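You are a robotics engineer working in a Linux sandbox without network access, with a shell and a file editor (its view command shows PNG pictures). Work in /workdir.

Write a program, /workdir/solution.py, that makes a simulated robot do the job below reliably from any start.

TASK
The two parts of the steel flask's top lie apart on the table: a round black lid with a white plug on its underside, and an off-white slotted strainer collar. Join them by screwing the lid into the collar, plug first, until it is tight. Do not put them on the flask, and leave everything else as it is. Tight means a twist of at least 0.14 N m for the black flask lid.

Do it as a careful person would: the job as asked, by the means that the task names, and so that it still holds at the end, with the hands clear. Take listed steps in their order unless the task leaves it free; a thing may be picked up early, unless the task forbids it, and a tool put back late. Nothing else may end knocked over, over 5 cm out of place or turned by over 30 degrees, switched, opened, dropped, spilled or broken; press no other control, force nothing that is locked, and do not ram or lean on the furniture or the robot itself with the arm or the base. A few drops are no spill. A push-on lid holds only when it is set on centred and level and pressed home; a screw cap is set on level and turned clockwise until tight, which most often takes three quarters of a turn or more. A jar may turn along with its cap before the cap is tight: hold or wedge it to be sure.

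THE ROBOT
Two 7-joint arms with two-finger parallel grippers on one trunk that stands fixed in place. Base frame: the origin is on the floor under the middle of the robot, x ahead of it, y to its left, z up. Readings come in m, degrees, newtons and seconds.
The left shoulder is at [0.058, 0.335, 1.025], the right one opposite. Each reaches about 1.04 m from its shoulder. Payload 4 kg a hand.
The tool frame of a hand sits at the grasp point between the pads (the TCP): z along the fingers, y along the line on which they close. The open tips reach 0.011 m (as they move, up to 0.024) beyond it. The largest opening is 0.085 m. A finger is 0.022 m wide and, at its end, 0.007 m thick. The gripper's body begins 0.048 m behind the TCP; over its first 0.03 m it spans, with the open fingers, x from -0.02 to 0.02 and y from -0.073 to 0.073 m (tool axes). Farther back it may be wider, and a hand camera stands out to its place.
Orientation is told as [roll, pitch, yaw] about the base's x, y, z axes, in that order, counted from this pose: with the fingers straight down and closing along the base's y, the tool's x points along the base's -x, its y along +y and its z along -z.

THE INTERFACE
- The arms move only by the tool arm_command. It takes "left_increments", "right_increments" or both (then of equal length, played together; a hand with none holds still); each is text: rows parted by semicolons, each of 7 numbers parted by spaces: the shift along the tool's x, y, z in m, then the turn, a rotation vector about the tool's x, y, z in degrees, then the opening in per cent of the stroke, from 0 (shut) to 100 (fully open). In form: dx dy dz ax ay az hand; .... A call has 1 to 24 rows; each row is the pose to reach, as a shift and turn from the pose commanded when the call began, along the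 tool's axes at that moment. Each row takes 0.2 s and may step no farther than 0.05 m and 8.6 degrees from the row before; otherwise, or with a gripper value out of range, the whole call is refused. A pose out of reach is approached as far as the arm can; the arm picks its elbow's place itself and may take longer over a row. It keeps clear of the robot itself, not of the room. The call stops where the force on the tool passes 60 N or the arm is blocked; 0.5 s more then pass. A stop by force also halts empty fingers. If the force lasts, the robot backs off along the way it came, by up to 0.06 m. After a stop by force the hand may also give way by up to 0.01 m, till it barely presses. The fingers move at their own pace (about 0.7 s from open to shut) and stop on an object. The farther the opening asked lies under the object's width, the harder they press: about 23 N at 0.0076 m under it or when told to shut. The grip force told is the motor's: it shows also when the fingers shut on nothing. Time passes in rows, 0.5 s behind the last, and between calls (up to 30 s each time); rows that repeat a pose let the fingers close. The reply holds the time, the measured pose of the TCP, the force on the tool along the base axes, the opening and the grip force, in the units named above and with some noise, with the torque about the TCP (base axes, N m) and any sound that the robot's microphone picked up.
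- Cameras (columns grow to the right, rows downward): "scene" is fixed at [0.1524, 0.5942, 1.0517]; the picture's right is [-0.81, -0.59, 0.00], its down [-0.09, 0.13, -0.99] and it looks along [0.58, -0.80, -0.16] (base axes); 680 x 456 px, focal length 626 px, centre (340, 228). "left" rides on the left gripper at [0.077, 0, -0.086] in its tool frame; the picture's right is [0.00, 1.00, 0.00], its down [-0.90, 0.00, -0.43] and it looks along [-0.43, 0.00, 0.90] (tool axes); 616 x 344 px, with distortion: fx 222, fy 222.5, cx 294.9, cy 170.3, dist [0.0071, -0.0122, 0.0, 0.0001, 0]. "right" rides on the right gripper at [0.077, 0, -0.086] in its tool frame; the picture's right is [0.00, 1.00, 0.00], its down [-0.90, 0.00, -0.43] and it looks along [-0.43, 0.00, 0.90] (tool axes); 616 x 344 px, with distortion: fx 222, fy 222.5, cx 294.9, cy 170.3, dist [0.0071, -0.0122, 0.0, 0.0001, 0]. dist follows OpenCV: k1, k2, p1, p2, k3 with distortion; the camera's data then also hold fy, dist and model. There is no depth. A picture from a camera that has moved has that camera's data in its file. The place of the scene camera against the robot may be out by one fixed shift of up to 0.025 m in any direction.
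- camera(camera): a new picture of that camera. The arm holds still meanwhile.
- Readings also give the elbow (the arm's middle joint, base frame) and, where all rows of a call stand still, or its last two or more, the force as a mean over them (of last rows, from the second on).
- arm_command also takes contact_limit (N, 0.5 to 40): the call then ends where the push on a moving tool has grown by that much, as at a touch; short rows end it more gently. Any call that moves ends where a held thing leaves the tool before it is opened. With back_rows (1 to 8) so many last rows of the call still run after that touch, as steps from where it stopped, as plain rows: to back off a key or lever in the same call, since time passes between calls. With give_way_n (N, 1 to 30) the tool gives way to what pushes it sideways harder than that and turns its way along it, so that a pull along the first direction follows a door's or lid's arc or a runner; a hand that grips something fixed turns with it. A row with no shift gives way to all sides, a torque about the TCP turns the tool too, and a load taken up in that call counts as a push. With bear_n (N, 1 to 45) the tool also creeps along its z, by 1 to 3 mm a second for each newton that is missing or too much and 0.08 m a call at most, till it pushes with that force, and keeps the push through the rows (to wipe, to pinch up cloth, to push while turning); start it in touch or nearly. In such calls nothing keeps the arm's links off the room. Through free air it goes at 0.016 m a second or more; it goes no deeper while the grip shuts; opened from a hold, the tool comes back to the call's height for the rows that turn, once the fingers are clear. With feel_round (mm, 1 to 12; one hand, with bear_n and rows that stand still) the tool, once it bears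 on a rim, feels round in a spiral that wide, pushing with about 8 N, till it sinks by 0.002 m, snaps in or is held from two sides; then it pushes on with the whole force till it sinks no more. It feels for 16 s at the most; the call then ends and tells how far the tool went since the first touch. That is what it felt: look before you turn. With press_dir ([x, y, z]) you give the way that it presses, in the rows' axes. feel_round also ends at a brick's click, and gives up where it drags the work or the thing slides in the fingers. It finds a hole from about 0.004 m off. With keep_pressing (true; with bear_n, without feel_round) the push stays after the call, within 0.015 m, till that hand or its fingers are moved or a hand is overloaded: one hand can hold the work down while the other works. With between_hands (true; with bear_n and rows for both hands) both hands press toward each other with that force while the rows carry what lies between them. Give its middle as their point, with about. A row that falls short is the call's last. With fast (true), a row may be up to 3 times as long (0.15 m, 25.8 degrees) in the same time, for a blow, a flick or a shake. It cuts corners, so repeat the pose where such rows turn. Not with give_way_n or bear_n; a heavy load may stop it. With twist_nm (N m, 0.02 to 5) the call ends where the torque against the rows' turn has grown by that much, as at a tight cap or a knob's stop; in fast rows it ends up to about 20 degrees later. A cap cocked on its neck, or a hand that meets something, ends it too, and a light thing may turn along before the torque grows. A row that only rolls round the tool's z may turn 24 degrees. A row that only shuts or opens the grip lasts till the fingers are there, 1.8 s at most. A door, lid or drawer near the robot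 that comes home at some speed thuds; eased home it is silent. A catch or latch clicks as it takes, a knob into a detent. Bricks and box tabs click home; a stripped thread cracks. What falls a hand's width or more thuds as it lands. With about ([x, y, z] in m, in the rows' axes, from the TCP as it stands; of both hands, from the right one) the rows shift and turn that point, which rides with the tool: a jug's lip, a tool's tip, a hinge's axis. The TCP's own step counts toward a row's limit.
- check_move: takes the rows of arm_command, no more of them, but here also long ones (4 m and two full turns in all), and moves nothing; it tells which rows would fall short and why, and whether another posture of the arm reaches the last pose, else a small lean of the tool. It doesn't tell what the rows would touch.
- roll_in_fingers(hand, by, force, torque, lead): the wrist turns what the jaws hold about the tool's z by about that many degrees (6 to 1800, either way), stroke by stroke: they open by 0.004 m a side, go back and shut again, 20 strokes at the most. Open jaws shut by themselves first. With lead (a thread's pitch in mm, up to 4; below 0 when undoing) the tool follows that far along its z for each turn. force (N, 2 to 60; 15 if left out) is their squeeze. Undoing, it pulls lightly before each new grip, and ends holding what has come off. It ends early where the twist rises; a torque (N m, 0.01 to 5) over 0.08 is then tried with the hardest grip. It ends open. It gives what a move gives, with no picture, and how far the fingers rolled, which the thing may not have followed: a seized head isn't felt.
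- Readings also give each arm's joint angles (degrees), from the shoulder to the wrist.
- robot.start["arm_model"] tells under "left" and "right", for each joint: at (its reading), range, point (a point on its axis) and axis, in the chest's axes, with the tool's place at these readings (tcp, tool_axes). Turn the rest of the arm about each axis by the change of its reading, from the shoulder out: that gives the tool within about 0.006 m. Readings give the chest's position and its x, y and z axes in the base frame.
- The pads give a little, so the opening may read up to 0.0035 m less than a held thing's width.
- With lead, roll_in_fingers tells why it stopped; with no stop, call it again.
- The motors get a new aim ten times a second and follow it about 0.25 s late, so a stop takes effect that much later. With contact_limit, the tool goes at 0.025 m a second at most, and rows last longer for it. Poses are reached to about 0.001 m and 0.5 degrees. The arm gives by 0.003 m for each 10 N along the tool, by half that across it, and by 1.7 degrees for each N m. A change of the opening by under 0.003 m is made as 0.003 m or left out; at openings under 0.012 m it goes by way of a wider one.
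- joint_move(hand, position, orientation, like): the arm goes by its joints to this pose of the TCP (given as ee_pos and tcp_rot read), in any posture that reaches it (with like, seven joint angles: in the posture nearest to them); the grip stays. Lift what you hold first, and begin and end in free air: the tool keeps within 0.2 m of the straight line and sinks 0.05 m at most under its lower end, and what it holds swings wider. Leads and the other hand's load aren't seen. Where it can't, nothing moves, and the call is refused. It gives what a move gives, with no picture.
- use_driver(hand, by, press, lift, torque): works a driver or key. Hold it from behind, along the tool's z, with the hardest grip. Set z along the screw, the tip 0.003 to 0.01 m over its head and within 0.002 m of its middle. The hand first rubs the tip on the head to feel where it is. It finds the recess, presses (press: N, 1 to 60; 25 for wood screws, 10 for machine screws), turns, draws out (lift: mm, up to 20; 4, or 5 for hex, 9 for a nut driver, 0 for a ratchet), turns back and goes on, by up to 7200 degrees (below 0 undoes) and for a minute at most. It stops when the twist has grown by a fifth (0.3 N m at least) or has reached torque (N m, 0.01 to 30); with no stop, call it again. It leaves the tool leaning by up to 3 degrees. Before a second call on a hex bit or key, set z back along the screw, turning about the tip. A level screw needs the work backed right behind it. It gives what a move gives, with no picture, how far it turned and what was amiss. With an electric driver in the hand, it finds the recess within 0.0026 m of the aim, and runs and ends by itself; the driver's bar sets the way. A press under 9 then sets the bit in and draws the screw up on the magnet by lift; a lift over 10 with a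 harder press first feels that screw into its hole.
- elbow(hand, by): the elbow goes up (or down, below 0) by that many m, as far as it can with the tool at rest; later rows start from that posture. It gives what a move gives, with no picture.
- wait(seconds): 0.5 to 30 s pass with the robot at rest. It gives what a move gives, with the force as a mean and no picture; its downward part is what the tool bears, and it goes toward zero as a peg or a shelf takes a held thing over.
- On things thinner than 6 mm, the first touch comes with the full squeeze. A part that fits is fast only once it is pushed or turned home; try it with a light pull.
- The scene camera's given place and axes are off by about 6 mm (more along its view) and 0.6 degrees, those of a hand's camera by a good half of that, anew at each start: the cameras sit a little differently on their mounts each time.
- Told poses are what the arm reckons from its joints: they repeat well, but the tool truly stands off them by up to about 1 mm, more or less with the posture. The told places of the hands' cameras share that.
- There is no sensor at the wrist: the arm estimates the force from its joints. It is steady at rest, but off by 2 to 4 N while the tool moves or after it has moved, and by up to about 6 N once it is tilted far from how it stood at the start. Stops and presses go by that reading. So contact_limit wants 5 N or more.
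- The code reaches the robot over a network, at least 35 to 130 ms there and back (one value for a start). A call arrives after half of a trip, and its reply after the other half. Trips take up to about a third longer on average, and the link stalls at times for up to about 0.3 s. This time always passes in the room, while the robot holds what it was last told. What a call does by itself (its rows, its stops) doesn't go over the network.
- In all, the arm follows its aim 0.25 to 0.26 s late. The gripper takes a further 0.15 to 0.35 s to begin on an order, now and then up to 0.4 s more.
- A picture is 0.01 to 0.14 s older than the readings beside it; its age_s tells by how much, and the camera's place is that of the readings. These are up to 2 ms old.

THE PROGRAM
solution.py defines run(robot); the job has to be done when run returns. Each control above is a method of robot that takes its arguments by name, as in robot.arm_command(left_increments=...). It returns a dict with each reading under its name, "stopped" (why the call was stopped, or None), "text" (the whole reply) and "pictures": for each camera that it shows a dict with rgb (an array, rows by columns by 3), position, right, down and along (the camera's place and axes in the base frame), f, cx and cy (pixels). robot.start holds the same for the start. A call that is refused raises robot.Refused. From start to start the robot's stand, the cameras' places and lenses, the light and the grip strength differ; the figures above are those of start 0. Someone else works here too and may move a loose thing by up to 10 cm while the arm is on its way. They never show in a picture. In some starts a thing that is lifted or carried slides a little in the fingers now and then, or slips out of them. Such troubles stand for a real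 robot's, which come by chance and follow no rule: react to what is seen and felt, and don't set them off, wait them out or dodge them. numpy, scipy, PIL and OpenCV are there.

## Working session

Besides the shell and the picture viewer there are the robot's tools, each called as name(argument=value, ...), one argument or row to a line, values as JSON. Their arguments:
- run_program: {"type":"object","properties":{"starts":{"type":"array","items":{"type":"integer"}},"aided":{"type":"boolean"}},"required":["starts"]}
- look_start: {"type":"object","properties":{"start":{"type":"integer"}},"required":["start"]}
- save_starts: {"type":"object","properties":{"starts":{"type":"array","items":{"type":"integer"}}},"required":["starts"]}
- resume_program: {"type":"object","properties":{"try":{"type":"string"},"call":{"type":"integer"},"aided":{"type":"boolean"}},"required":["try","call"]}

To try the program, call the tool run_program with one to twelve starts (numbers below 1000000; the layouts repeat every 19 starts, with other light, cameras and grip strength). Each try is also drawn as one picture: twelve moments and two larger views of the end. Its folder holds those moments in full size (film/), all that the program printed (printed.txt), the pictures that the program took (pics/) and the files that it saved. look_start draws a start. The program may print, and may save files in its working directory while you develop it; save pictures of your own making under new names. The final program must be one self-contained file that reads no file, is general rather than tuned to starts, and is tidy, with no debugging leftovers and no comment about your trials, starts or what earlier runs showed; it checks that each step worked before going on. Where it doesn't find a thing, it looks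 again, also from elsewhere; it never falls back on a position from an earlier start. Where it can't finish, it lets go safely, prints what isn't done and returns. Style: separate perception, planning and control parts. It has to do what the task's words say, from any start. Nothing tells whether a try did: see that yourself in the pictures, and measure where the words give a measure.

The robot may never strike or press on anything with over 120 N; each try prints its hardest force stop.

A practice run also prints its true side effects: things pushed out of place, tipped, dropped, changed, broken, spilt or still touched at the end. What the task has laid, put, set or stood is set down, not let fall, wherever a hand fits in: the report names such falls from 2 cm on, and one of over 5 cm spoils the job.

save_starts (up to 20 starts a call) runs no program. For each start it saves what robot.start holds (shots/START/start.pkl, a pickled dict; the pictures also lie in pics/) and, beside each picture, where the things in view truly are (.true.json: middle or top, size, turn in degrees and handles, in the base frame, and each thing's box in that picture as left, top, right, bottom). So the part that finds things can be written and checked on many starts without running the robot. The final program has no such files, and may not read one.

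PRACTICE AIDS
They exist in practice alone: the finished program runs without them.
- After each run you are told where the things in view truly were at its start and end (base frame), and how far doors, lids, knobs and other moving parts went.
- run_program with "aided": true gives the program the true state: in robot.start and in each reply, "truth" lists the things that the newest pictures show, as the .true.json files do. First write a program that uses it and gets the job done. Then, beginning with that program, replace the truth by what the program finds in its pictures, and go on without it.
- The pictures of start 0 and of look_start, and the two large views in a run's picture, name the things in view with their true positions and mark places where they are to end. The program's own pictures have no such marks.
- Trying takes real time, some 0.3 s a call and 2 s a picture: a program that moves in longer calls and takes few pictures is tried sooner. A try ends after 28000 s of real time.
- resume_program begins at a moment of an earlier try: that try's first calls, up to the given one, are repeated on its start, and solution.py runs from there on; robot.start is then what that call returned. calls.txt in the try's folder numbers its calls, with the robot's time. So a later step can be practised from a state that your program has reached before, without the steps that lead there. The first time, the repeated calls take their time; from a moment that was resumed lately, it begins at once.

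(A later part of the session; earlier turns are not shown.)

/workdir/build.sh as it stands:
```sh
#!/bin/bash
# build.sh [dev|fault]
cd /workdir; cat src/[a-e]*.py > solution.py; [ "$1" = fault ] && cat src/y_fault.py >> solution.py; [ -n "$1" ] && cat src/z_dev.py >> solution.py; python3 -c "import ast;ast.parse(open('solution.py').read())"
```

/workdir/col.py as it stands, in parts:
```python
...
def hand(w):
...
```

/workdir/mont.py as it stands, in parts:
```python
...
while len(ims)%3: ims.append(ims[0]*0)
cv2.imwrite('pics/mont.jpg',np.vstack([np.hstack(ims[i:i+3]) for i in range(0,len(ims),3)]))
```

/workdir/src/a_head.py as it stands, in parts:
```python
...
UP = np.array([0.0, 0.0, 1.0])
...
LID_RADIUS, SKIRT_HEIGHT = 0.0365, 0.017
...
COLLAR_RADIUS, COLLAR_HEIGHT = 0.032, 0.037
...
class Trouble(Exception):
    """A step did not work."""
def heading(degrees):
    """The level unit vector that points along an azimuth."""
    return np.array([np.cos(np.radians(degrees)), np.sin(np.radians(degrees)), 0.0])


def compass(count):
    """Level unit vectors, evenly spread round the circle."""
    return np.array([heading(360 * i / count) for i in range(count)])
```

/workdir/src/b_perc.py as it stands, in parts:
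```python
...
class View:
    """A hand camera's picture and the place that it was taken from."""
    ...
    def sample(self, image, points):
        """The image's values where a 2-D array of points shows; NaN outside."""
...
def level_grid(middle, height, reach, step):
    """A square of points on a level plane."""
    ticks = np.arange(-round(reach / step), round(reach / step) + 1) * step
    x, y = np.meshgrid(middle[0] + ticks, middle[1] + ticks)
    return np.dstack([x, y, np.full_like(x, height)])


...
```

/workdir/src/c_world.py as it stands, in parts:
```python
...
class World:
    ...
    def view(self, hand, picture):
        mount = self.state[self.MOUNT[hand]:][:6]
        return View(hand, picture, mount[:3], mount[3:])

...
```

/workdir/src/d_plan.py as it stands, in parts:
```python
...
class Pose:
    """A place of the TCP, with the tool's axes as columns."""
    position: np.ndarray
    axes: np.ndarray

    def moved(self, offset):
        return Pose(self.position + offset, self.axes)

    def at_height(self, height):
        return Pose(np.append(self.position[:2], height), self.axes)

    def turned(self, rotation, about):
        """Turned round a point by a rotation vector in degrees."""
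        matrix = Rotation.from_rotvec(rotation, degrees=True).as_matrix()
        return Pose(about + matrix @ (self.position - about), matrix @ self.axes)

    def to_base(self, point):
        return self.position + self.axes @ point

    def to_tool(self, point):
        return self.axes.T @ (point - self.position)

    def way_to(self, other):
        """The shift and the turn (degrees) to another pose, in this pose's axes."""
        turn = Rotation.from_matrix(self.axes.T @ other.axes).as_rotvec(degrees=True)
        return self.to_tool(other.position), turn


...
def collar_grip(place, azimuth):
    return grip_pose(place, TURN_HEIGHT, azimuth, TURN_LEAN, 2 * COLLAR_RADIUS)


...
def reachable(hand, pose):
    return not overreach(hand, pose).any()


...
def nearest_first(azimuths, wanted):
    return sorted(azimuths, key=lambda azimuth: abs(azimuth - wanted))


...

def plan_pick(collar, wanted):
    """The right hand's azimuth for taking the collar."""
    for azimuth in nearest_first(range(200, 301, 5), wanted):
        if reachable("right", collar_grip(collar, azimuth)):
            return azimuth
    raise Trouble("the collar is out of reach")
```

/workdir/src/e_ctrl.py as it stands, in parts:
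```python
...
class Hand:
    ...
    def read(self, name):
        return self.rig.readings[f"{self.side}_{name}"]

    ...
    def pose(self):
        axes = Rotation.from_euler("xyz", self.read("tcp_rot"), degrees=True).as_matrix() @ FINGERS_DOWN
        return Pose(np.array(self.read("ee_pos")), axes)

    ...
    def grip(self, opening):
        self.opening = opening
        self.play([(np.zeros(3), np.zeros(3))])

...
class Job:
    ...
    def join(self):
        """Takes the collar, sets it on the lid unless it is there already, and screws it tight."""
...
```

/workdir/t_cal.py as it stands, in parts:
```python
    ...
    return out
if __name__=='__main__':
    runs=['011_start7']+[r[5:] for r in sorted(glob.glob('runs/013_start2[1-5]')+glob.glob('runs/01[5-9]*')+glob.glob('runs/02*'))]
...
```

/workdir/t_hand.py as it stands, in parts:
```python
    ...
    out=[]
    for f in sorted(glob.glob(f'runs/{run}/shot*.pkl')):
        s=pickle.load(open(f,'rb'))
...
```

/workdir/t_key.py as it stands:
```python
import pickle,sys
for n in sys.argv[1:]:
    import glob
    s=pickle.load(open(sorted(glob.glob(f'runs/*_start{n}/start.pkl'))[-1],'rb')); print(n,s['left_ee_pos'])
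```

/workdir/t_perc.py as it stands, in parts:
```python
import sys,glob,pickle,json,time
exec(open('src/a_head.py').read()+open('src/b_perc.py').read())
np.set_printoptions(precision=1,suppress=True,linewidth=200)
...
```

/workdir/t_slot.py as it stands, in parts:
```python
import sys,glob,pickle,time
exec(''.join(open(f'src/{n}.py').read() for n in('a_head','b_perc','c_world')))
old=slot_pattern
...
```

run_program(
  starts=[45,46,49,48,50,52],
  aided=true,
)

```text
start 45: the program ran to its end; ended at 271 s after 184 calls; force stops 0; side effects: none; picture: runs/021_start45/film.png
truly, at the start (base frame, m): white strainer collar middle [0.736, -0.002, 0.758], turned -90.0 degrees; black flask lid middle [0.694, 0.128, 0.752], turned -90.0 degrees; wipe pack lid middle [0.685, -0.205, 0.79], turned to -0.0 degrees (shut 0.0, open 150.0); used toothpick middle [0.698, 0.052, 0.741], turned -114.0 degrees; crumpled wipe middle [0.641, -0.002, 0.748], its own corners [[0.618, 0.064, 0.745], [0.59, -0.021, 0.75], [0.663, -0.08, 0.749], [0.656, 0.081, 0.743]], 51% lying open; wet wipe pack middle [0.685, -0.206, 0.766], turned -158.0 degrees; folded wipe middle [0.796, 0.134, 0.74], its own corners [[0.861, 0.198, 0.74], [0.828, 0.036, 0.74], [0.77, 0.058, 0.74], [0.855, 0.193, 0.741]], 63% lying open
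truly, at the end (base frame, m): white strainer collar middle [0.692, 0.128, 0.769], turned -42.0 degrees; wipe pack lid middle [0.685, -0.205, 0.79], turned to -0.0 degrees (shut 0.0, open 150.0); wet wipe pack middle [0.685, -0.206, 0.766], turned -158.0 degrees; black flask lid middle [0.692, 0.128, 0.752], turned -95.0 degrees; crumpled wipe middle [0.641, -0.002, 0.748], its own corners [[0.618, 0.064, 0.745], [0.59, -0.021, 0.75], [0.663, -0.08, 0.749], [0.656, 0.081, 0.743]], 51% lying open; folded wipe middle [0.796, 0.134, 0.74], its own corners [[0.861, 0.198, 0.74], [0.828, 0.036, 0.74], [0.77, 0.058, 0.74], [0.855, 0.193, 0.741]], 63% lying open; steel flask middle [0.871, -0.03, 0.846], turned 150.0 degrees; used toothpick middle [0.698, 0.052, 0.741], turned -114.0 degrees; steel cup middle [0.915, -0.323, 0.766], turned -90.0 degrees
truly, parts that move: wipe pack lid turns from 0 (shut) to 150 (open) degrees: -0 at the start, -0 to -0 on the way, -0 at the end; flat remote channel up key slides from 0 (shut) to 1 (open) mm: -0 at the start, -0 to -0 on the way, -0 at the end; flat remote channel down key slides from 0 (shut) to 1 (open) mm: -0 at the start, -0 to -0 on the way, -0 at the end; flat remote mute key slides from 0 (shut) to 1 (open) mm: -0 at the start, -0 to -0 on the way, -0 at the end; flat remote back key slides from 0 (shut) to 1 (open) mm: -0 at the start, -0 to -0 on the way, -0 at the end; flat remote volume down key slides from 0 (shut) to 1 (open) mm: -0 at the start, -0 to -0 on the way, -0 at the end; flat remote brighter key slides from 0 (shut) to 1 (open) mm: -0 at the start, -0 to -0 on the way, -0 at the end; flat remote number nine key slides from 0 (shut) to 1 (open) mm: -0 at the start, -0 to -0 on the way, -0 at the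 end
FAULT undo 0
survey 22 T-1.3+-0.9 lid 1.5,1.2 col 1.6,1.3
hold_lid 33 lid 0.8,1.2 43.2 0.7588
set_on 55 T0.0 lid 0.6,0.7 c-l 0,0,20 180 180 rel 350.0
tighten 129 T0.0 lid 4.6,0.7 c-l 0,0,16 180 180 rel 350.0
undo -0.06 -0:-0.10 -2:-0.29 -3:-0.36 -3:-0.37 -4:-0.27 -5:-0.23 -7:-0.22 -7:-0.24 -8:-0.19 -10:-0.26 -10:-0.24 -11:-0.26 -13:-0.17 -13:-0.27 -15:-0.36 -16:-0.36 -16:-0.34 -18:-0.24 -18:-0.20 -19:-0.22 -21:-0.33 -22:-0.21 -23:-0.12 -24:-0.12
rel 327.0
undo2 -25:-0.12 -27:0.01 -29:-0.04 -31:-0.03 -33:-0.15 -36:-0.15 -37:-0.15 -39:-0.18 -41:-0.17 -43:-0.21
Done: tight after 363 degrees, at a twist of 0.73 N m.
17 24:0.12 22:0.07 2:0.94 2:0.73

start 46: the program ran to its end; ended at 273 s after 168 calls; force stops 0; side effects: none; picture: runs/021_start46/film.png
truly, at the start (base frame, m): white strainer collar middle [0.736, -0.052, 0.758], turned -90.0 degrees; wipe pack lid middle [0.685, -0.255, 0.79], turned to -0.0 degrees (shut 0.0, open 150.0); wet wipe pack middle [0.685, -0.255, 0.766], turned -158.0 degrees; crumpled wipe middle [0.641, -0.052, 0.748], its own corners [[0.618, 0.014, 0.745], [0.59, -0.071, 0.75], [0.663, -0.13, 0.749], [0.656, 0.031, 0.743]], 51% lying open; used toothpick middle [0.697, 0.002, 0.741], turned -114.0 degrees; steel flask middle [0.871, -0.08, 0.846], turned 150.0 degrees; black flask lid middle [0.694, 0.078, 0.752], turned -90.0 degrees; steel cup middle [0.915, -0.373, 0.766], turned -90.0 degrees
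truly, at the end (base frame, m): 
truly, parts that move: wipe pack lid turns from 0 (shut) to 150 (open) degrees: -0 at the start, -0 to -0 on the way, -0 at the end; flat remote brighter key slides from 0 (shut) to 1 (open) mm: -0 at the start, -0 to -0 on the way, -0 at the end; flat remote number nine key slides from 0 (shut) to 1 (open) mm: -0 at the start, -0 to -0 on the way, -0 at the end; flat remote number six key slides from 0 (shut) to 1 (open) mm: -0 at the start, -0 to -0 on the way, -0 at the end; flat remote channel up key slides from 0 (shut) to 1 (open) mm: -0 at the start, -0 to -0 on the way, -0 at the end; flat remote channel down key slides from 0 (shut) to 1 (open) mm: -0 at the start, -0 to -0 on the way, -0 at the end; flat remote number three key slides from 0 (shut) to 1 (open) mm: -0 at the start, -0 to -0 on the way, -0 at the end; flat remote power key slides from 0 (shut) to 1 (open) mm: -0 at the start, -0 to -0 on the way, -0 at the end
FAULT drop (0, -0.075)
survey 23 T0.6+-0.9 lid -1.1,1.4 col -0.6,1.9
hold_lid 34 lid -0.6,1.5 38.4 0.7599
MOVED 55 white strainer collar [ 0.736 -0.052  0.758] [0.701 0.006 0.76 ] 178
set_on 56 T0.1 lid -0.2,1.1 c-l 8,-72,7 178 180 rel 333.0
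Trying again: the collar slipped out.
set_on 86 T0.2 lid -1.3,1.2 c-l -1,0,20 180 180 rel 320.0
tighten 154 T0.2 lid 1.7,1.2 c-l 0,0,16 180 180 rel 321.0
Done: tight after 361 degrees, at a twist of 0.71 N m.
16 24:0.02 24:0.17 23:0.43 3:0.71

start 49: the program ran to its end; ended at 291 s after 181 calls; force stops 0; side effects: none; picture: runs/021_start49/film.png
truly, at the start (base frame, m): white strainer collar middle [0.736, -0.052, 0.758], turned -90.0 degrees; wipe pack lid middle [0.685, -0.255, 0.79], turned to -0.0 degrees (shut 0.0, open 150.0); wet wipe pack middle [0.685, -0.256, 0.766], turned -158.0 degrees; crumpled wipe middle [0.641, -0.052, 0.748], its own corners [[0.618, 0.014, 0.745], [0.59, -0.071, 0.75], [0.662, -0.13, 0.749], [0.656, 0.031, 0.743]], 51% lying open; black flask lid middle [0.694, 0.078, 0.752], turned -90.0 degrees; used toothpick middle [0.697, 0.002, 0.741], turned -114.0 degrees; steel flask middle [0.871, -0.08, 0.846], turned 150.0 degrees; folded wipe middle [0.796, 0.084, 0.74], its own corners [[0.861, 0.148, 0.74], [0.828, -0.014, 0.74], [0.77, 0.008, 0.74], [0.855, 0.143, 0.741]], 63% lying open
truly, at the end (base frame, m): 
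truly, parts that move: wipe pack lid turns from 0 (shut) to 150 (open) degrees: -0 at the start, -0 to -0 on the way, -0 at the end; flat remote brighter key slides from 0 (shut) to 1 (open) mm: -0 at the start, -0 to -0 on the way, -0 at the end; flat remote number nine key slides from 0 (shut) to 1 (open) mm: -0 at the start, -0 to -0 on the way, -0 at the end; flat remote number six key slides from 0 (shut) to 1 (open) mm: -0 at the start, -0 to -0 on the way, -0 at the end; flat remote number three key slides from 0 (shut) to 1 (open) mm: -0 at the start, -0 to -0 on the way, -0 at the end; flat remote channel up key slides from 0 (shut) to 1 (open) mm: -0 at the start, -0 to -0 on the way, -0 at the end; flat remote channel down key slides from 0 (shut) to 1 (open) mm: -0 at the start, -0 to -0 on the way, -0 at the end; flat remote power key slides from 0 (shut) to 1 (open) mm: -0 at the start, -0 to -0 on the way, -0 at the end
FAULT drop (0, -0.05)
survey 26 T1.7+-1.2 lid -0.1,0.5 col -0.2,1.0
hold_lid 37 lid 0.3,0.8 29.9 0.7611
MOVED 58 white strainer collar [ 0.736 -0.052  0.758] [0.684 0.03  0.77 ] 152
set_on 59 T0.5 lid 0.1,0.4 c-l -10,-48,17 152 180 rel 337.0
Trying again: the collar slipped out.
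INHAND 85 [-10.   0.  22.] 151
INHAND 87 [-9. -0. 22.] 160
INHAND 89 [-9. -1. 21.] 167
INHAND 91 [-10.  -0.  22.] 167
INHAND 94 [-10.   0.  22.] 173
set_on 94 T0.5 lid 0.1,1.3 c-l 1,-1,23 173 180 rel 329.0
tighten 167 T0.5 lid 2.1,1.3 c-l 0,0,16 180 180 rel 329.0
Done: tight after 369 degrees, at a twist of 0.47 N m.
17 24:0.11 24:0.28 6:0.42 3:0.47

start 48: the program ran to its end; ended at 306 s after 198 calls; force stops 0; side effects: flask collar was pushed out of place; picture: runs/021_start48/film.png
truly, at the start (base frame, m): white strainer collar middle [0.736, -0.002, 0.758], turned -90.0 degrees; wipe pack lid middle [0.685, -0.205, 0.79], turned to -0.0 degrees (shut 0.0, open 150.0); wet wipe pack middle [0.685, -0.205, 0.766], turned -158.0 degrees; crumpled wipe middle [0.641, -0.002, 0.748], its own corners [[0.618, 0.064, 0.745], [0.59, -0.021, 0.75], [0.663, -0.08, 0.749], [0.656, 0.081, 0.743]], 51% lying open; used toothpick middle [0.697, 0.052, 0.741], turned -114.0 degrees; black flask lid middle [0.694, 0.128, 0.752], turned -90.0 degrees; steel flask middle [0.871, -0.03, 0.846], turned 150.0 degrees
truly, at the end (base frame, m): white strainer collar middle [0.68, 0.053, 0.772], turned -7.0 degrees; wipe pack lid middle [0.685, -0.205, 0.79], turned to -0.0 degrees (shut 0.0, open 150.0); wet wipe pack middle [0.685, -0.205, 0.766], turned -158.0 degrees; black flask lid middle [0.692, 0.127, 0.752], turned -91.0 degrees; crumpled wipe middle [0.64, -0.002, 0.748], its own corners [[0.618, 0.064, 0.744], [0.59, -0.021, 0.75], [0.663, -0.079, 0.749], [0.656, 0.081, 0.743]], 50% lying open; folded wipe middle [0.796, 0.134, 0.74], its own corners [[0.861, 0.198, 0.74], [0.828, 0.036, 0.74], [0.77, 0.058, 0.74], [0.855, 0.194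, 0.741]], 63% lying open; steel flask middle [0.871, -0.03, 0.846], turned 150.0 degrees; steel cup middle [0.915, -0.323, 0.766], turned -90.0 degrees; used toothpick middle [0.7, 0.048, 0.741], turned -113.0 degrees
truly, parts that move: wipe pack lid turns from 0 (shut) to 150 (open) degrees: -0 at the start, -0 to -0 on the way, -0 at the end; flat remote channel up key slides from 0 (shut) to 1 (open) mm: -0 at the start, -0 to -0 on the way, -0 at the end; flat remote channel down key slides from 0 (shut) to 1 (open) mm: -0 at the start, -0 to -0 on the way, -0 at the end; flat remote mute key slides from 0 (shut) to 1 (open) mm: -0 at the start, -0 to -0 on the way, -0 at the end; flat remote back key slides from 0 (shut) to 1 (open) mm: -0 at the start, -0 to -0 on the way, -0 at the end; flat remote volume down key slides from 0 (shut) to 1 (open) mm: -0 at the start, -0 to -0 on the way, -0 at the end; flat remote brighter key slides from 0 (shut) to 1 (open) mm: -0 at the start, -0 to -0 on the way, -0 at the end; flat remote number nine key slides from 0 (shut) to 1 (open) mm: -0 at the start, -0 to -0 on the way, -0 at the end
FAULT drop (0, -0.025)
survey 26 T-0.2+-1.1 lid -0.9,-0.3 col -0.7,0.6
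hold_lid 37 lid -1.4,-0.1 25.9 0.7587
MOVED 58 white strainer collar [ 0.736 -0.002  0.758] [0.68  0.053 0.772] 98
set_on 59 T-0.8 lid 0.2,0.7 c-l -12,-74,19 98 180 rel 276.0
Trying again: the collar slipped out.
Trying again: the collar is not to be seen.
Trying again: the collar is not to be seen.
Trying again: the collar is not to be seen.
Trying again: the collar is not to be seen.
Not done: the lid is not screwed tight into the collar, because the collar is not to be seen.
0

start 50: the program ran to its end; ended at 287 s after 184 calls; force stops 0; side effects: none; picture: runs/021_start50/film.png
truly, at the start (base frame, m): white strainer collar middle [0.736, -0.052, 0.758], turned -90.0 degrees; wipe pack lid middle [0.685, -0.255, 0.79], turned to -0.0 degrees (shut 0.0, open 150.0); black flask lid middle [0.694, 0.078, 0.752], turned -90.0 degrees; wet wipe pack middle [0.685, -0.256, 0.766], turned -158.0 degrees; crumpled wipe middle [0.641, -0.052, 0.748], its own corners [[0.618, 0.014, 0.745], [0.59, -0.071, 0.75], [0.662, -0.13, 0.749], [0.656, 0.031, 0.743]], 51% lying open; folded wipe middle [0.796, 0.084, 0.74], its own corners [[0.861, 0.148, 0.74], [0.828, -0.014, 0.74], [0.77, 0.008, 0.74], [0.855, 0.143, 0.741]], 63% lying open; used toothpick middle [0.697, 0.002, 0.741], turned -114.0 degrees; steel flask middle [0.871, -0.08, 0.846], turned 150.0 degrees
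truly, at the end (base frame, m): white strainer collar middle [0.691, 0.077, 0.769], turned -69.0 degrees; wipe pack lid middle [0.685, -0.255, 0.79], turned to -0.0 degrees (shut 0.0, open 150.0); wet wipe pack middle [0.685, -0.256, 0.766], turned -158.0 degrees; crumpled wipe middle [0.641, -0.052, 0.748], its own corners [[0.618, 0.014, 0.745], [0.59, -0.071, 0.75], [0.662, -0.13, 0.749], [0.656, 0.031, 0.743]], 51% lying open; steel flask middle [0.871, -0.08, 0.846], turned 150.0 degrees; black flask lid middle [0.691, 0.077, 0.752], turned -96.0 degrees; used toothpick middle [0.697, 0.002, 0.741], turned -114.0 degrees; folded wipe middle [0.796, 0.084, 0.74], its own corners [[0.861, 0.148, 0.74], [0.828, -0.014, 0.74], [0.77, 0.008, 0.74], [0.855, 0.143, 0.741]], 63% lying open; steel cup middle [0.915, -0.373, 0.766], turned -90.0 degrees
truly, parts that move: wipe pack lid turns from 0 (shut) to 150 (open) degrees: -0 at the start, -0 to -0 on the way, -0 at the end; flat remote brighter key slides from 0 (shut) to 1 (open) mm: -0 at the start, -0 to -0 on the way, -0 at the end; flat remote number nine key slides from 0 (shut) to 1 (open) mm: -0 at the start, -0 to -0 on the way, -0 at the end; flat remote number six key slides from 0 (shut) to 1 (open) mm: -0 at the start, -0 to -0 on the way, -0 at the end; flat remote number three key slides from 0 (shut) to 1 (open) mm: -0 at the start, -0 to -0 on the way, -0 at the end; flat remote channel up key slides from 0 (shut) to 1 (open) mm: -0 at the start, -0 to -0 on the way, -0 at the end; flat remote channel down key slides from 0 (shut) to 1 (open) mm: -0 at the start, -0 to -0 on the way, -0 at the end; flat remote power key slides from 0 (shut) to 1 (open) mm: -0 at the start, -0 to -0 on the way, -0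 at the end
FAULT drop (0.002, -0.007)
survey 24 T-0.9+-0.9 lid -0.7,-0.2 col -1.1,0.6
hold_lid 35 lid -0.7,-0.6 26.8 0.7592
FORCE 54 right [-13.8, -2.1, 10.6]
MOVED 55 white strainer collar [ 0.736 -0.052  0.758] [0.709 0.074 0.782] 168
set_on 56 T-0.1 lid -6.8,-3.6 c-l 10,-7,29 168 180 rel 348.0
Trying again: the collar slipped out.
INHAND 90 [-13.  -2.  26.] 172
INHAND 92 [-12.  -2.  25.] 172
INHAND 94 [-13.  -2.  25.] 173
INHAND 96 [-12.  -2.  25.] 173
set_on 96 T-0.0 lid 0.2,0.4 c-l 1,1,24 173 180 rel 331.0
tighten 172 T-0.0 lid 2.2,1.4 c-l 0,0,16 180 180 rel 332.0
Done: tight after 365 degrees, at a twist of 0.49 N m.
17 24:0.04 22:0.14 5:0.49 2:0.49

start 52: the program ran to its end; ended at 258 s after 170 calls; force stops 0; side effects: none; picture: runs/021_start52/film.png
truly, at the start (base frame, m): white strainer collar middle [0.736, -0.052, 0.758], turned -90.0 degrees; wipe pack lid middle [0.685, -0.255, 0.79], turned to -0.0 degrees (shut 0.0, open 150.0); wet wipe pack middle [0.685, -0.256, 0.766], turned -158.0 degrees; black flask lid middle [0.694, 0.078, 0.752], turned -90.0 degrees; crumpled wipe middle [0.641, -0.052, 0.748], its own corners [[0.618, 0.014, 0.745], [0.59, -0.071, 0.75], [0.662, -0.13, 0.749], [0.656, 0.031, 0.743]], 51% lying open; used toothpick middle [0.697, 0.002, 0.741], turned -114.0 degrees; folded wipe middle [0.796, 0.084, 0.74], its own corners [[0.861, 0.148, 0.74], [0.828, -0.014, 0.74], [0.77, 0.008, 0.74], [0.855, 0.143, 0.741]], 63% lying open
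truly, at the end (base frame, m): white strainer collar middle [0.691, 0.076, 0.769], turned -84.0 degrees; wipe pack lid middle [0.685, -0.255, 0.79], turned to -0.0 degrees (shut 0.0, open 150.0); wet wipe pack middle [0.685, -0.256, 0.766], turned -158.0 degrees; crumpled wipe middle [0.641, -0.052, 0.748], its own corners [[0.618, 0.014, 0.745], [0.59, -0.071, 0.75], [0.662, -0.13, 0.749], [0.656, 0.031, 0.743]], 51% lying open; steel flask middle [0.871, -0.08, 0.846], turned 150.0 degrees; black flask lid middle [0.691, 0.076, 0.752], turned -96.0 degrees; used toothpick middle [0.697, 0.002, 0.741], turned -114.0 degrees; folded wipe middle [0.796, 0.084, 0.74], its own corners [[0.861, 0.148, 0.74], [0.828, -0.014, 0.74], [0.77, 0.008, 0.74], [0.855, 0.143, 0.741]], 63% lying open; steel cup middle [0.915, -0.373, 0.766], turned -90.0 degrees
truly, parts that move: wipe pack lid turns from 0 (shut) to 150 (open) degrees: -0 at the start, -0 to -0 on the way, -0 at the end; flat remote brighter key slides from 0 (shut) to 1 (open) mm: -0 at the start, -0 to -0 on the way, -0 at the end; flat remote number nine key slides from 0 (shut) to 1 (open) mm: -0 at the start, -0 to -0 on the way, -0 at the end; flat remote number six key slides from 0 (shut) to 1 (open) mm: -0 at the start, -0 to -0 on the way, -0 at the end; flat remote channel up key slides from 0 (shut) to 1 (open) mm: -0 at the start, -0 to -0 on the way, -0 at the end; flat remote channel down key slides from 0 (shut) to 1 (open) mm: -0 at the start, -0 to -0 on the way, -0 at the end; flat remote mute key slides from 0 (shut) to 1 (open) mm: -0 at the start, -0 to -0 on the way, -0 at the end; flat remote number three key slides from 0 (shut) to 1 (open) mm: -0 at the start, -0 to -0 on the way, -0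 at the end
FAULT tilt (9, 0.003)
survey 23 T-0.6+-1.1 lid -0.0,-0.2 col -0.4,-0.3
hold_lid 34 lid -0.5,-0.3 37.6 0.7592
INHAND 56 [-18.   0.  23.] 171
INHAND 58 [-17.   0.  23.] 176
INHAND 60 [-18.   1.  23.] 176
INHAND 62 [-16.  -0.  23.] 176
set_on 65 T-0.3 lid -1.0,-0.5 c-l 0,-1,21 178 180 rel 349.0
tighten 158 T-0.3 lid 2.0,0.5 c-l 0,0,16 180 180 rel 348.0
Done: tight after 371 degrees, at a twist of 0.52 N m.
17 24:0.01 22:0.23 11:0.51 3:0.52
```

```bash
cd /workdir
cat > t_map2.py <<'E'
import sys,glob,pickle
exec(''.join(open(f'src/{n}.py').read() for n in('a_head','b_perc','c_world')))
def table_mask(view, near):
    red, green, blue = np.moveaxis(np.log(cv2.GaussianBlur(view.rgb, (0, 0), 0.8) + 12), 2, 0)
    tone = np.dstack([red - green, green - blue, 0.2 * green])
    around = view.sample(tone, near + np.array([r*compass(60) for r in (.045,.055,.065)])).reshape(-1, 3)
    around = around[~np.isnan(around[:, 0])]
    if not len(around): return np.zeros(red.shape,np.float32),0
    alike = (np.linalg.norm(around[:, None] - around, axis=2) < 0.2).sum(axis=1)
    return (np.linalg.norm(tone - around[np.argmax(alike)], axis=2) < 0.3).astype(np.float32),alike.max()/180
if __name__=='__main__':
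  rows=[]
  for run in sys.argv[1:]:
    ims=[]
    for f in sorted(glob.glob(f'runs/{run}/shot*.pkl'))[:10]:
        s=pickle.load(open(f,'rb')); v=View(s['cam'],s['pic'])
        if v.origin[2]<.95 or 'collar' not in s['truth']: continue
        m,a=table_mask(v,np.r_[s['truth']['collar'][0][:2],.74]); im=s['pic']['rgb'][:,:,::-1].copy(); im[m>0]=(0,200,0)
        im=cv2.resize(im,(308,172)); cv2.putText(im,f'{f[-8:-6]}{s["cam"][0]} {a:.2f}',(3,14),0,.5,(255,255,255),1); ims.append(im)
    ims=(ims+[ims[0]*0]*6)[:6]; rows.append(np.hstack(ims))
  cv2.imwrite('pics/mont.jpg',np.vstack(rows))
E
python3 t_map2.py 020_start45 020_start46 020_start47 020_start50
```

```text
(no output)
```

View /workdir/pics/mont.jpg

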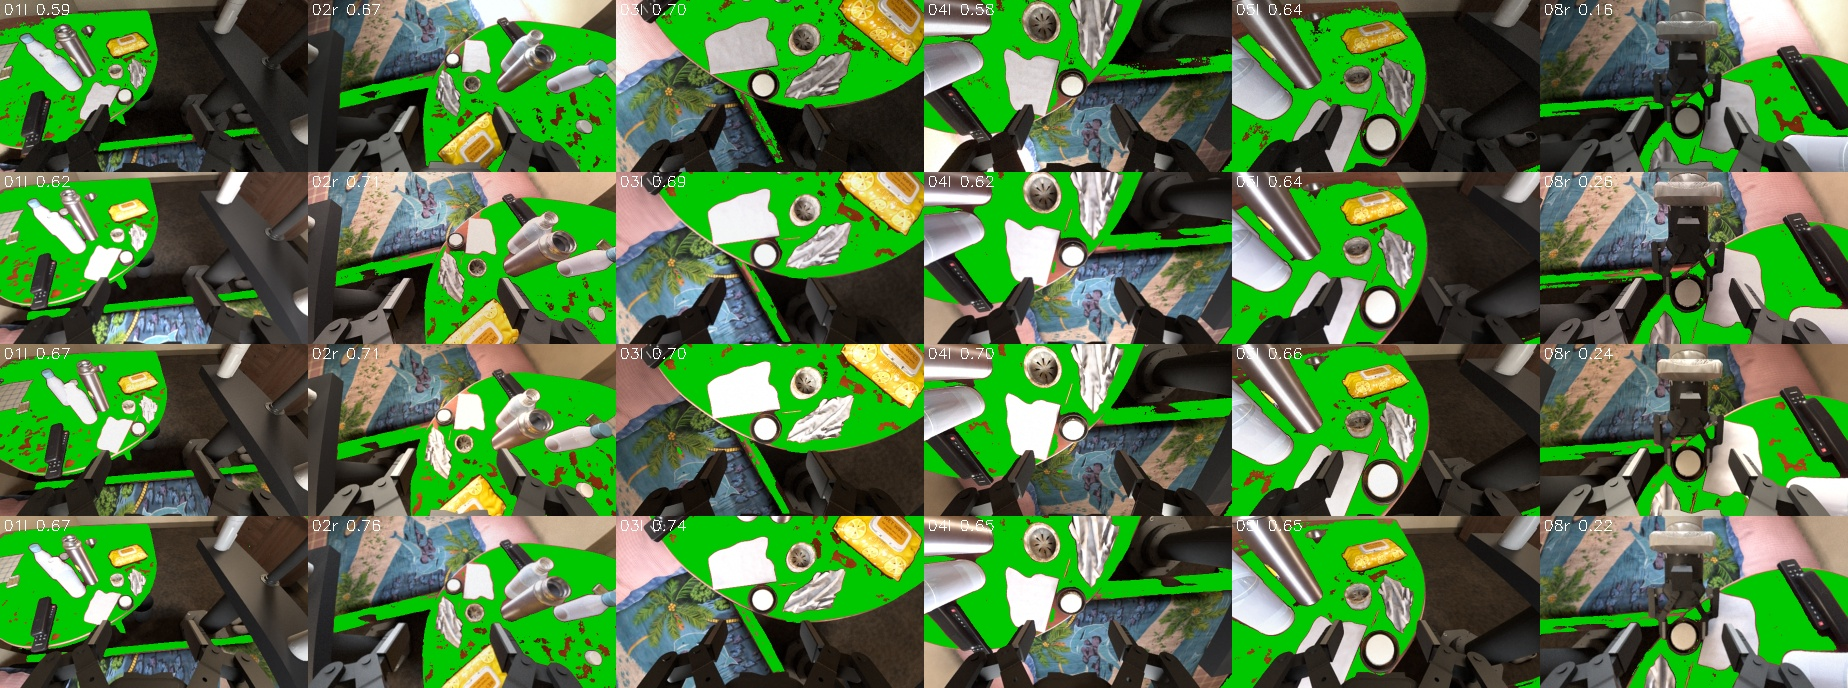

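```bash
cd /workdir && python3 - <<'E'
s=open('src/b_perc.py').read()
s=s.rstrip('\n')+'''


def table_mask(view, near):
    """Marks the pixels that have the colour which prevails round a point on the table, if one does."""
    red, green, blue = np.moveaxis(np.log(cv2.GaussianBlur(view.rgb, (0, 0), 0.8) + 12), 2, 0)
    tone = np.dstack([red - green, green - blue, 0.2 * green])
    around = view.sample(tone, near + np.array([radius * compass(60) for radius in (0.045, 0.06, 0.075)]))
    around = around.reshape(-1, 3)
    agreement = (np.linalg.norm(around[:, None] - around, axis=2) < 0.2).mean(axis=1)
    alike = np.linalg.norm(tone - around[np.argmax(agreement)], axis=2) < 0.3
    return (alike & (agreement.max() > 0.35)).astype(np.float32)


def tall_things(views, near):
    """The points on the table just over which no picture shows bare table through free air."""
    grid = level_grid(near, near[2], 0.25, 0.005)
    free = np.zeros(grid.shape[:2], bool)
    for view in views:
        mask = table_mask(view, near)
        for height in (0.0, 0.03, 0.06):
            free |= view.sample(mask, grid + height * UP) > 0.9
    return grid[~free]


'''
open('src/b_perc.py','w').write(s)
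s=open('src/d_plan.py').read()
a=s.index('def plan_pick(')
s=s[:a]+'''def crowding(place, azimuth, obstacles):
    """How much of the obstacles stands in the oval that the open right hand covers at a grip."""
    behind, beside = (obstacles - place) @ heading(azimuth), (obstacles - place) @ heading(azimuth + 90)
    return np.maximum(1 - ((behind - 0.035) / 0.07) ** 2 - (beside / 0.085) ** 2, 0).sum()


def plan_pick(collar, lid, turn_azimuth, obstacles):
    """The right hand's azimuth for taking the collar; at the lid it keeps opposite the left hand."""
    if np.linalg.norm(collar - lid) < LID_RADIUS + COLLAR_RADIUS:
        return turn_azimuth
    azimuths = [azimuth for azimuth in nearest_first(range(200, 301, 5), turn_azimuth - 10)
                if reachable("right", collar_grip(collar, azimuth))]
    if not azimuths:
        raise Trouble("the collar is out of reach")
    return min(azimuths, key=lambda azimuth: int(crowding(collar, azimuth, obstacles)))


'''
open('src/d_plan.py','w').write(s)
E
cat > t_map3.py <<'E'
import sys,glob,pickle
exec(''.join(open(f'src/{n}.py').read() for n in('a_head','b_perc','c_world','d_plan')))
ims=[]
for run in sorted(glob.glob('runs/019_start*')+glob.glob('runs/020_start*')):
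    S=[pickle.load(open(f,'rb')) for f in sorted(glob.glob(f'{run}/shot*.pkl'))[:9]]
    n=[i for i,s in enumerate(S) if s['cam']=='left' and s['pic']['position'][2]<1.05][1]
    c=np.r_[S[n]['truth']['collar'][0][:2],.74]; lid=c+[-.042,.13,0]
    P=tall_things([View(s['cam'],s['pic']) for s in S[:n+1]],c)
    im=np.full((202,202,3),255,np.uint8); px=lambda p:(int(round(101-(p[1]-c[1])*400)),int(round(101-(p[0]-c[0])*400)))
    for p in P: u=px(p); im[max(u[1]-1,0):u[1]+1,max(u[0]-1,0):u[0]+1]=90
    for o,r in(((0,0),.032),((-.042,.13),.036),((.135,-.028),.032),((.183,.048),.033)): cv2.circle(im,px(c[:2]+o),int(r*400),(0,0,255),1)
    cv2.putText(im,run[-2:],(3,14),0,.5,(255,0,0),1); ims.append(im)
    print(run[-2:],[plan_pick(c+[*o,0],lid,265,P) for o in((0,0),(.03,0),(.05,-.02),(.05,-.08),(.06,.03),(0,-.09),(.08,-.06),(-.04,-.09))])
cv2.imwrite('pics/mont.jpg',np.vstack([np.hstack(ims[i:i+6]) for i in range(0,18,6)]))
E
python3 t_map3.py
```

```text
22 [290, 280, 255, 280, 235, 200, 200, 200]
31 [280, 270, 255, 200, 240, 200, 200, 200]
37 [280, 270, 260, 200, 265, 200, 225, 200]
38 [290, 280, 255, 200, 240, 200, 215, 200]
39 [275, 270, 255, 200, 225, 200, 205, 200]
40 [280, 270, 260, 200, 265, 200, 230, 200]
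41 [290, 285, 260, 280, 275, 200, 240, 200]
42 [280, 270, 260, 200, 255, 200, 230, 200]
43 [280, 270, 255, 200, 250, 200, 200, 200]
44 [285, 285, 255, 280, 250, 200, 205, 200]
45 [280, 270, 255, 200, 235, 200, 200, 200]
46 [280, 270, 260, 200, 265, 200, 235, 200]
47 [285, 285, 250, 200, 235, 200, 205, 200]
48 [280, 270, 260, 200, 255, 200, 235, 200]
49 [280, 270, 255, 200, 265, 200, 220, 200]
50 [280, 270, 250, 200, 215, 200, 200, 200]
51 [280, 270, 260, 200, 265, 200, 235, 200]
52 [280, 270, 255, 200, 265, 200, 230, 200]
```

View /workdir/pics/mont.jpg

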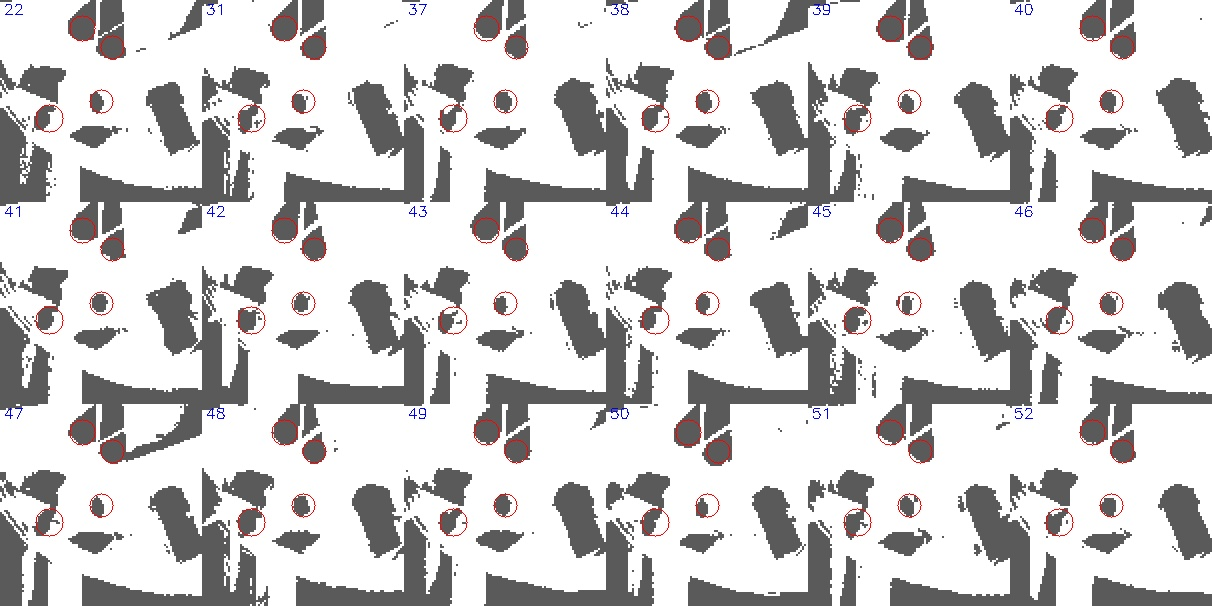

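```bash
cd /workdir && sed -i 's/for height in (0.0, 0.03, 0.06):/for height in np.linspace(0, 0.15, 16):/' src/b_perc.py && python3 t_map3.py | awk 'NR%2'
```

```text
22 [255, 255, 240, 255, 225, 255, 225, 255]
37 [255, 255, 250, 255, 235, 255, 245, 255]
39 [255, 255, 240, 255, 220, 255, 230, 255]
41 [255, 255, 250, 255, 235, 255, 240, 255]
43 [255, 255, 250, 255, 230, 255, 255, 255]
45 [255, 255, 245, 255, 225, 255, 235, 255]
47 [255, 255, 240, 255, 225, 255, 230, 255]
49 [255, 255, 250, 255, 230, 255, 240, 255]
51 [255, 255, 245, 255, 235, 255, 235, 255]
```

View /workdir/pics/mont.jpg

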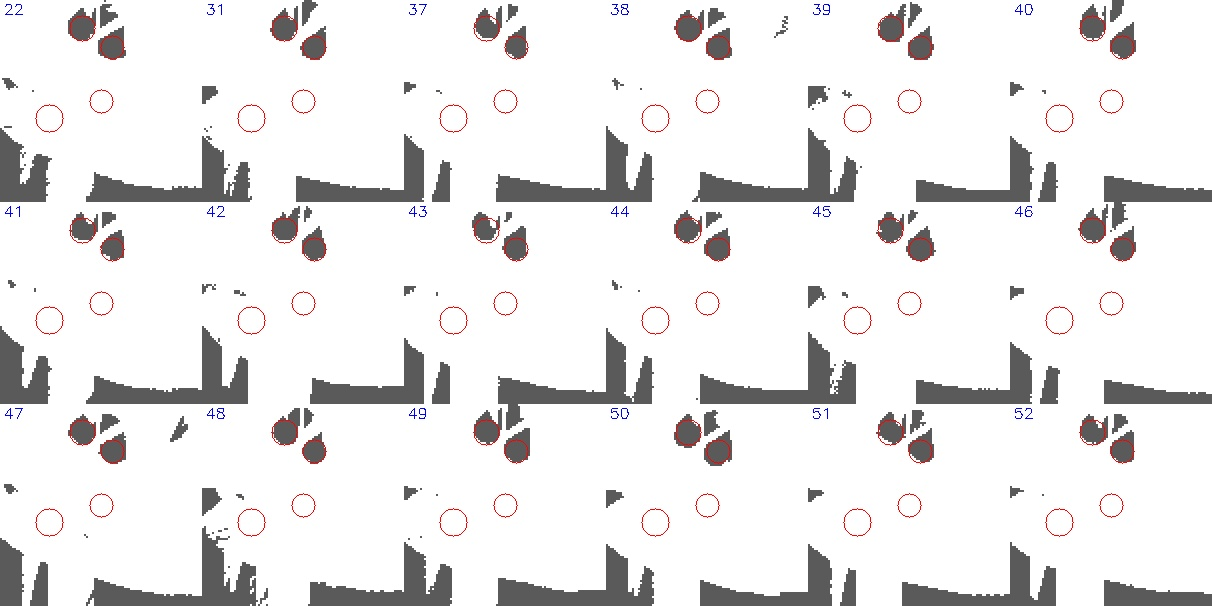

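```bash
cd /workdir && cat > t_map4.py <<'E'
import sys,glob,pickle
exec(''.join(open(f'src/{n}.py').read() for n in('a_head','b_perc','c_world','d_plan')))
import col
H={w:np.vstack(list(col.hand(w).values()))[::7] for w in(.085,.064)}
def clear(pose,w,c,shadow):
    P=H[w]@pose.axes.T+pose.position; out=[]
    for o,r,h in(((.135,-.028),.033,.213),((.183,.048),.034,.179)):
        Q=P[P[:,2]<.74+h+.005]; out.append(np.hypot(*(Q[:,:2]-c[:2]-o).T).min()-r)
    return min(out)
for run in('runs/020_start46','runs/020_start47'):
    S=[pickle.load(open(f,'rb')) for f in sorted(glob.glob(f'{run}/shot*.pkl'))[:9]]
    n=[i for i,s in enumerate(S) if s['cam']=='left' and s['pic']['position'][2]<1.05][1]
    c=np.r_[S[n]['truth']['collar'][0][:2],.74]; lid=c+[-.042,.13,0]
    P=tall_things([View(s['cam'],s['pic']) for s in S[:n+1]],c)
    print(run,'azimuth:grip clearance/carry clearance (plain 255)')
    for dx in(.09,.07,.05,.03,0):
        row=[]
        for dy in(.06,.03,0,-.03,-.06,-.09):
            p=c+[dx,dy,0]
            if np.hypot(dx,dy)>.105 or np.hypot(dx-.135,dy+.028)<.07: row.append(' '*17); continue
            az=plan_pick(p,lid,265,P); g=collar_grip(p,az); gate=lid+.08*heading(265)
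            carry=min(clear(collar_grip(p+(gate-p)*t+.034*UP,az+(265-az)*t),.064,c,0) for t in np.linspace(0,1,9))
            row.append('%3d:%3.0f/%3.0f (%3.0f)'%(az,clear(g,.085,c,1)*1000,carry*1000,clear(collar_grip(p,255),.085,c,1)*1000))
        print(dx,*row)
E
python3 t_map4.py; python3 - <<'E'
s=open('/workdir/src/d_plan.py').read()
s=s.replace("np.maximum(1 - ((behind - 0.035) / 0.07) ** 2 - (beside / 0.085) ** 2, 0).sum()","np.maximum(1 - ((behind - 0.035) / 0.075) ** 2 - (beside / 0.105) ** 2, 0).sum()")
s=s.replace("key=lambda azimuth: int(crowding(collar, azimuth, obstacles)))","key=lambda azimuth: round(crowding(collar, azimuth, obstacles)))")
open('/workdir/src/d_plan.py','w').write(s)
E
python3 t_map4.py
```

```text
runs/020_start46 azimuth:grip clearance/carry clearance (plain 255)
0.09                   200:-10/ -6 (-32)                                                                        
0.07 235: -2/  4 (-20) 220: -2/  3 (-28) 210:  2/  2 (-27)                   255:  7/  5 (  7)                  
0.05 255: -1/  5 ( -1) 245: -4/  2 ( -9) 240:  1/  8 (-13) 255: -1/  6 ( -1) 255: 19/ 19 ( 19) 255: 42/ 36 ( 42)
0.03 255: 18/ 24 ( 18) 255: 10/ 17 ( 10) 255:  7/ 15 (  7) 255: 18/ 25 ( 18) 255: 32/ 35 ( 32) 255: 54/ 49 ( 54)
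0 255: 47/ 53 ( 47) 255: 39/ 45 ( 39) 255: 37/ 45 ( 37) 255: 45/ 53 ( 45) 255: 57/ 62 ( 57) 255: 75/ 69 ( 75)
runs/020_start47 azimuth:grip clearance/carry clearance (plain 255)
0.09                   200:-10/ -6 (-32)                                                                        
0.07 230:  0/  6 (-20) 210:  2/  8 (-28) 205:  6/  4 (-27)                   250: 11/  8 (  7)                  
0.05 255: -1/  5 ( -1) 240: -2/  6 ( -9) 235:  4/ 10 (-13) 245:  6/  9 ( -1) 255: 19/ 19 ( 19) 255: 42/ 36 ( 42)
0.03 255: 18/ 24 ( 18) 255: 10/ 17 ( 10) 255:  7/ 15 (  7) 255: 18/ 25 ( 18) 255: 32/ 35 ( 32) 255: 54/ 49 ( 54)
0 255: 47/ 53 ( 47) 255: 39/ 45 ( 39) 255: 37/ 45 ( 37) 255: 45/ 53 ( 45) 255: 57/ 62 ( 57) 255: 75/ 69 ( 75)
runs/020_start46 azimuth:grip clearance/carry clearance (plain 255)
0.09                   200:-10/ -6 (-32)                                                                        
0.07 210: 13/ 21 (-20) 200:  9/ 11 (-28) 200: 10/  6 (-27)                   240: 19/ 13 (  7)                  
0.05 230: 16/ 23 ( -1) 220: 16/ 23 ( -9) 220: 14/ 15 (-13) 235: 14/ 14 ( -1) 255: 19/ 19 ( 19) 255: 42/ 36 ( 42)
0.03 255: 18/ 24 ( 18) 245: 15/ 22 ( 10) 245: 16/ 24 (  7) 255: 18/ 25 ( 18) 255: 32/ 35 ( 32) 255: 54/ 49 ( 54)
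0 255: 47/ 53 ( 47) 255: 39/ 45 ( 39) 255: 37/ 45 ( 37) 255: 45/ 53 ( 45) 255: 57/ 62 ( 57) 255: 75/ 69 ( 75)
runs/020_start47 azimuth:grip clearance/carry clearance (plain 255)
0.09                   200:-10/ -6 (-32)                                                                        
0.07 205: 19/ 26 (-20) 200:  9/ 11 (-28) 200: 10/  6 (-27)                   225: 30/ 20 (  7)                  
0.05 225: 19/ 27 ( -1) 215: 18/ 24 ( -9) 215: 18/ 18 (-13) 230: 17/ 17 ( -1) 255: 19/ 19 ( 19) 255: 42/ 36 ( 42)
0.03 255: 18/ 24 ( 18) 235: 22/ 31 ( 10) 240: 21/ 28 (  7) 250: 21/ 26 ( 18) 255: 32/ 35 ( 32) 255: 54/ 49 ( 54)
0 285: 26/ 27 ( 47) 265: 34/ 40 ( 39) 255: 37/ 45 ( 37) 255: 45/ 53 ( 45) 255: 57/ 62 ( 57) 255: 75/ 69 ( 75)
```

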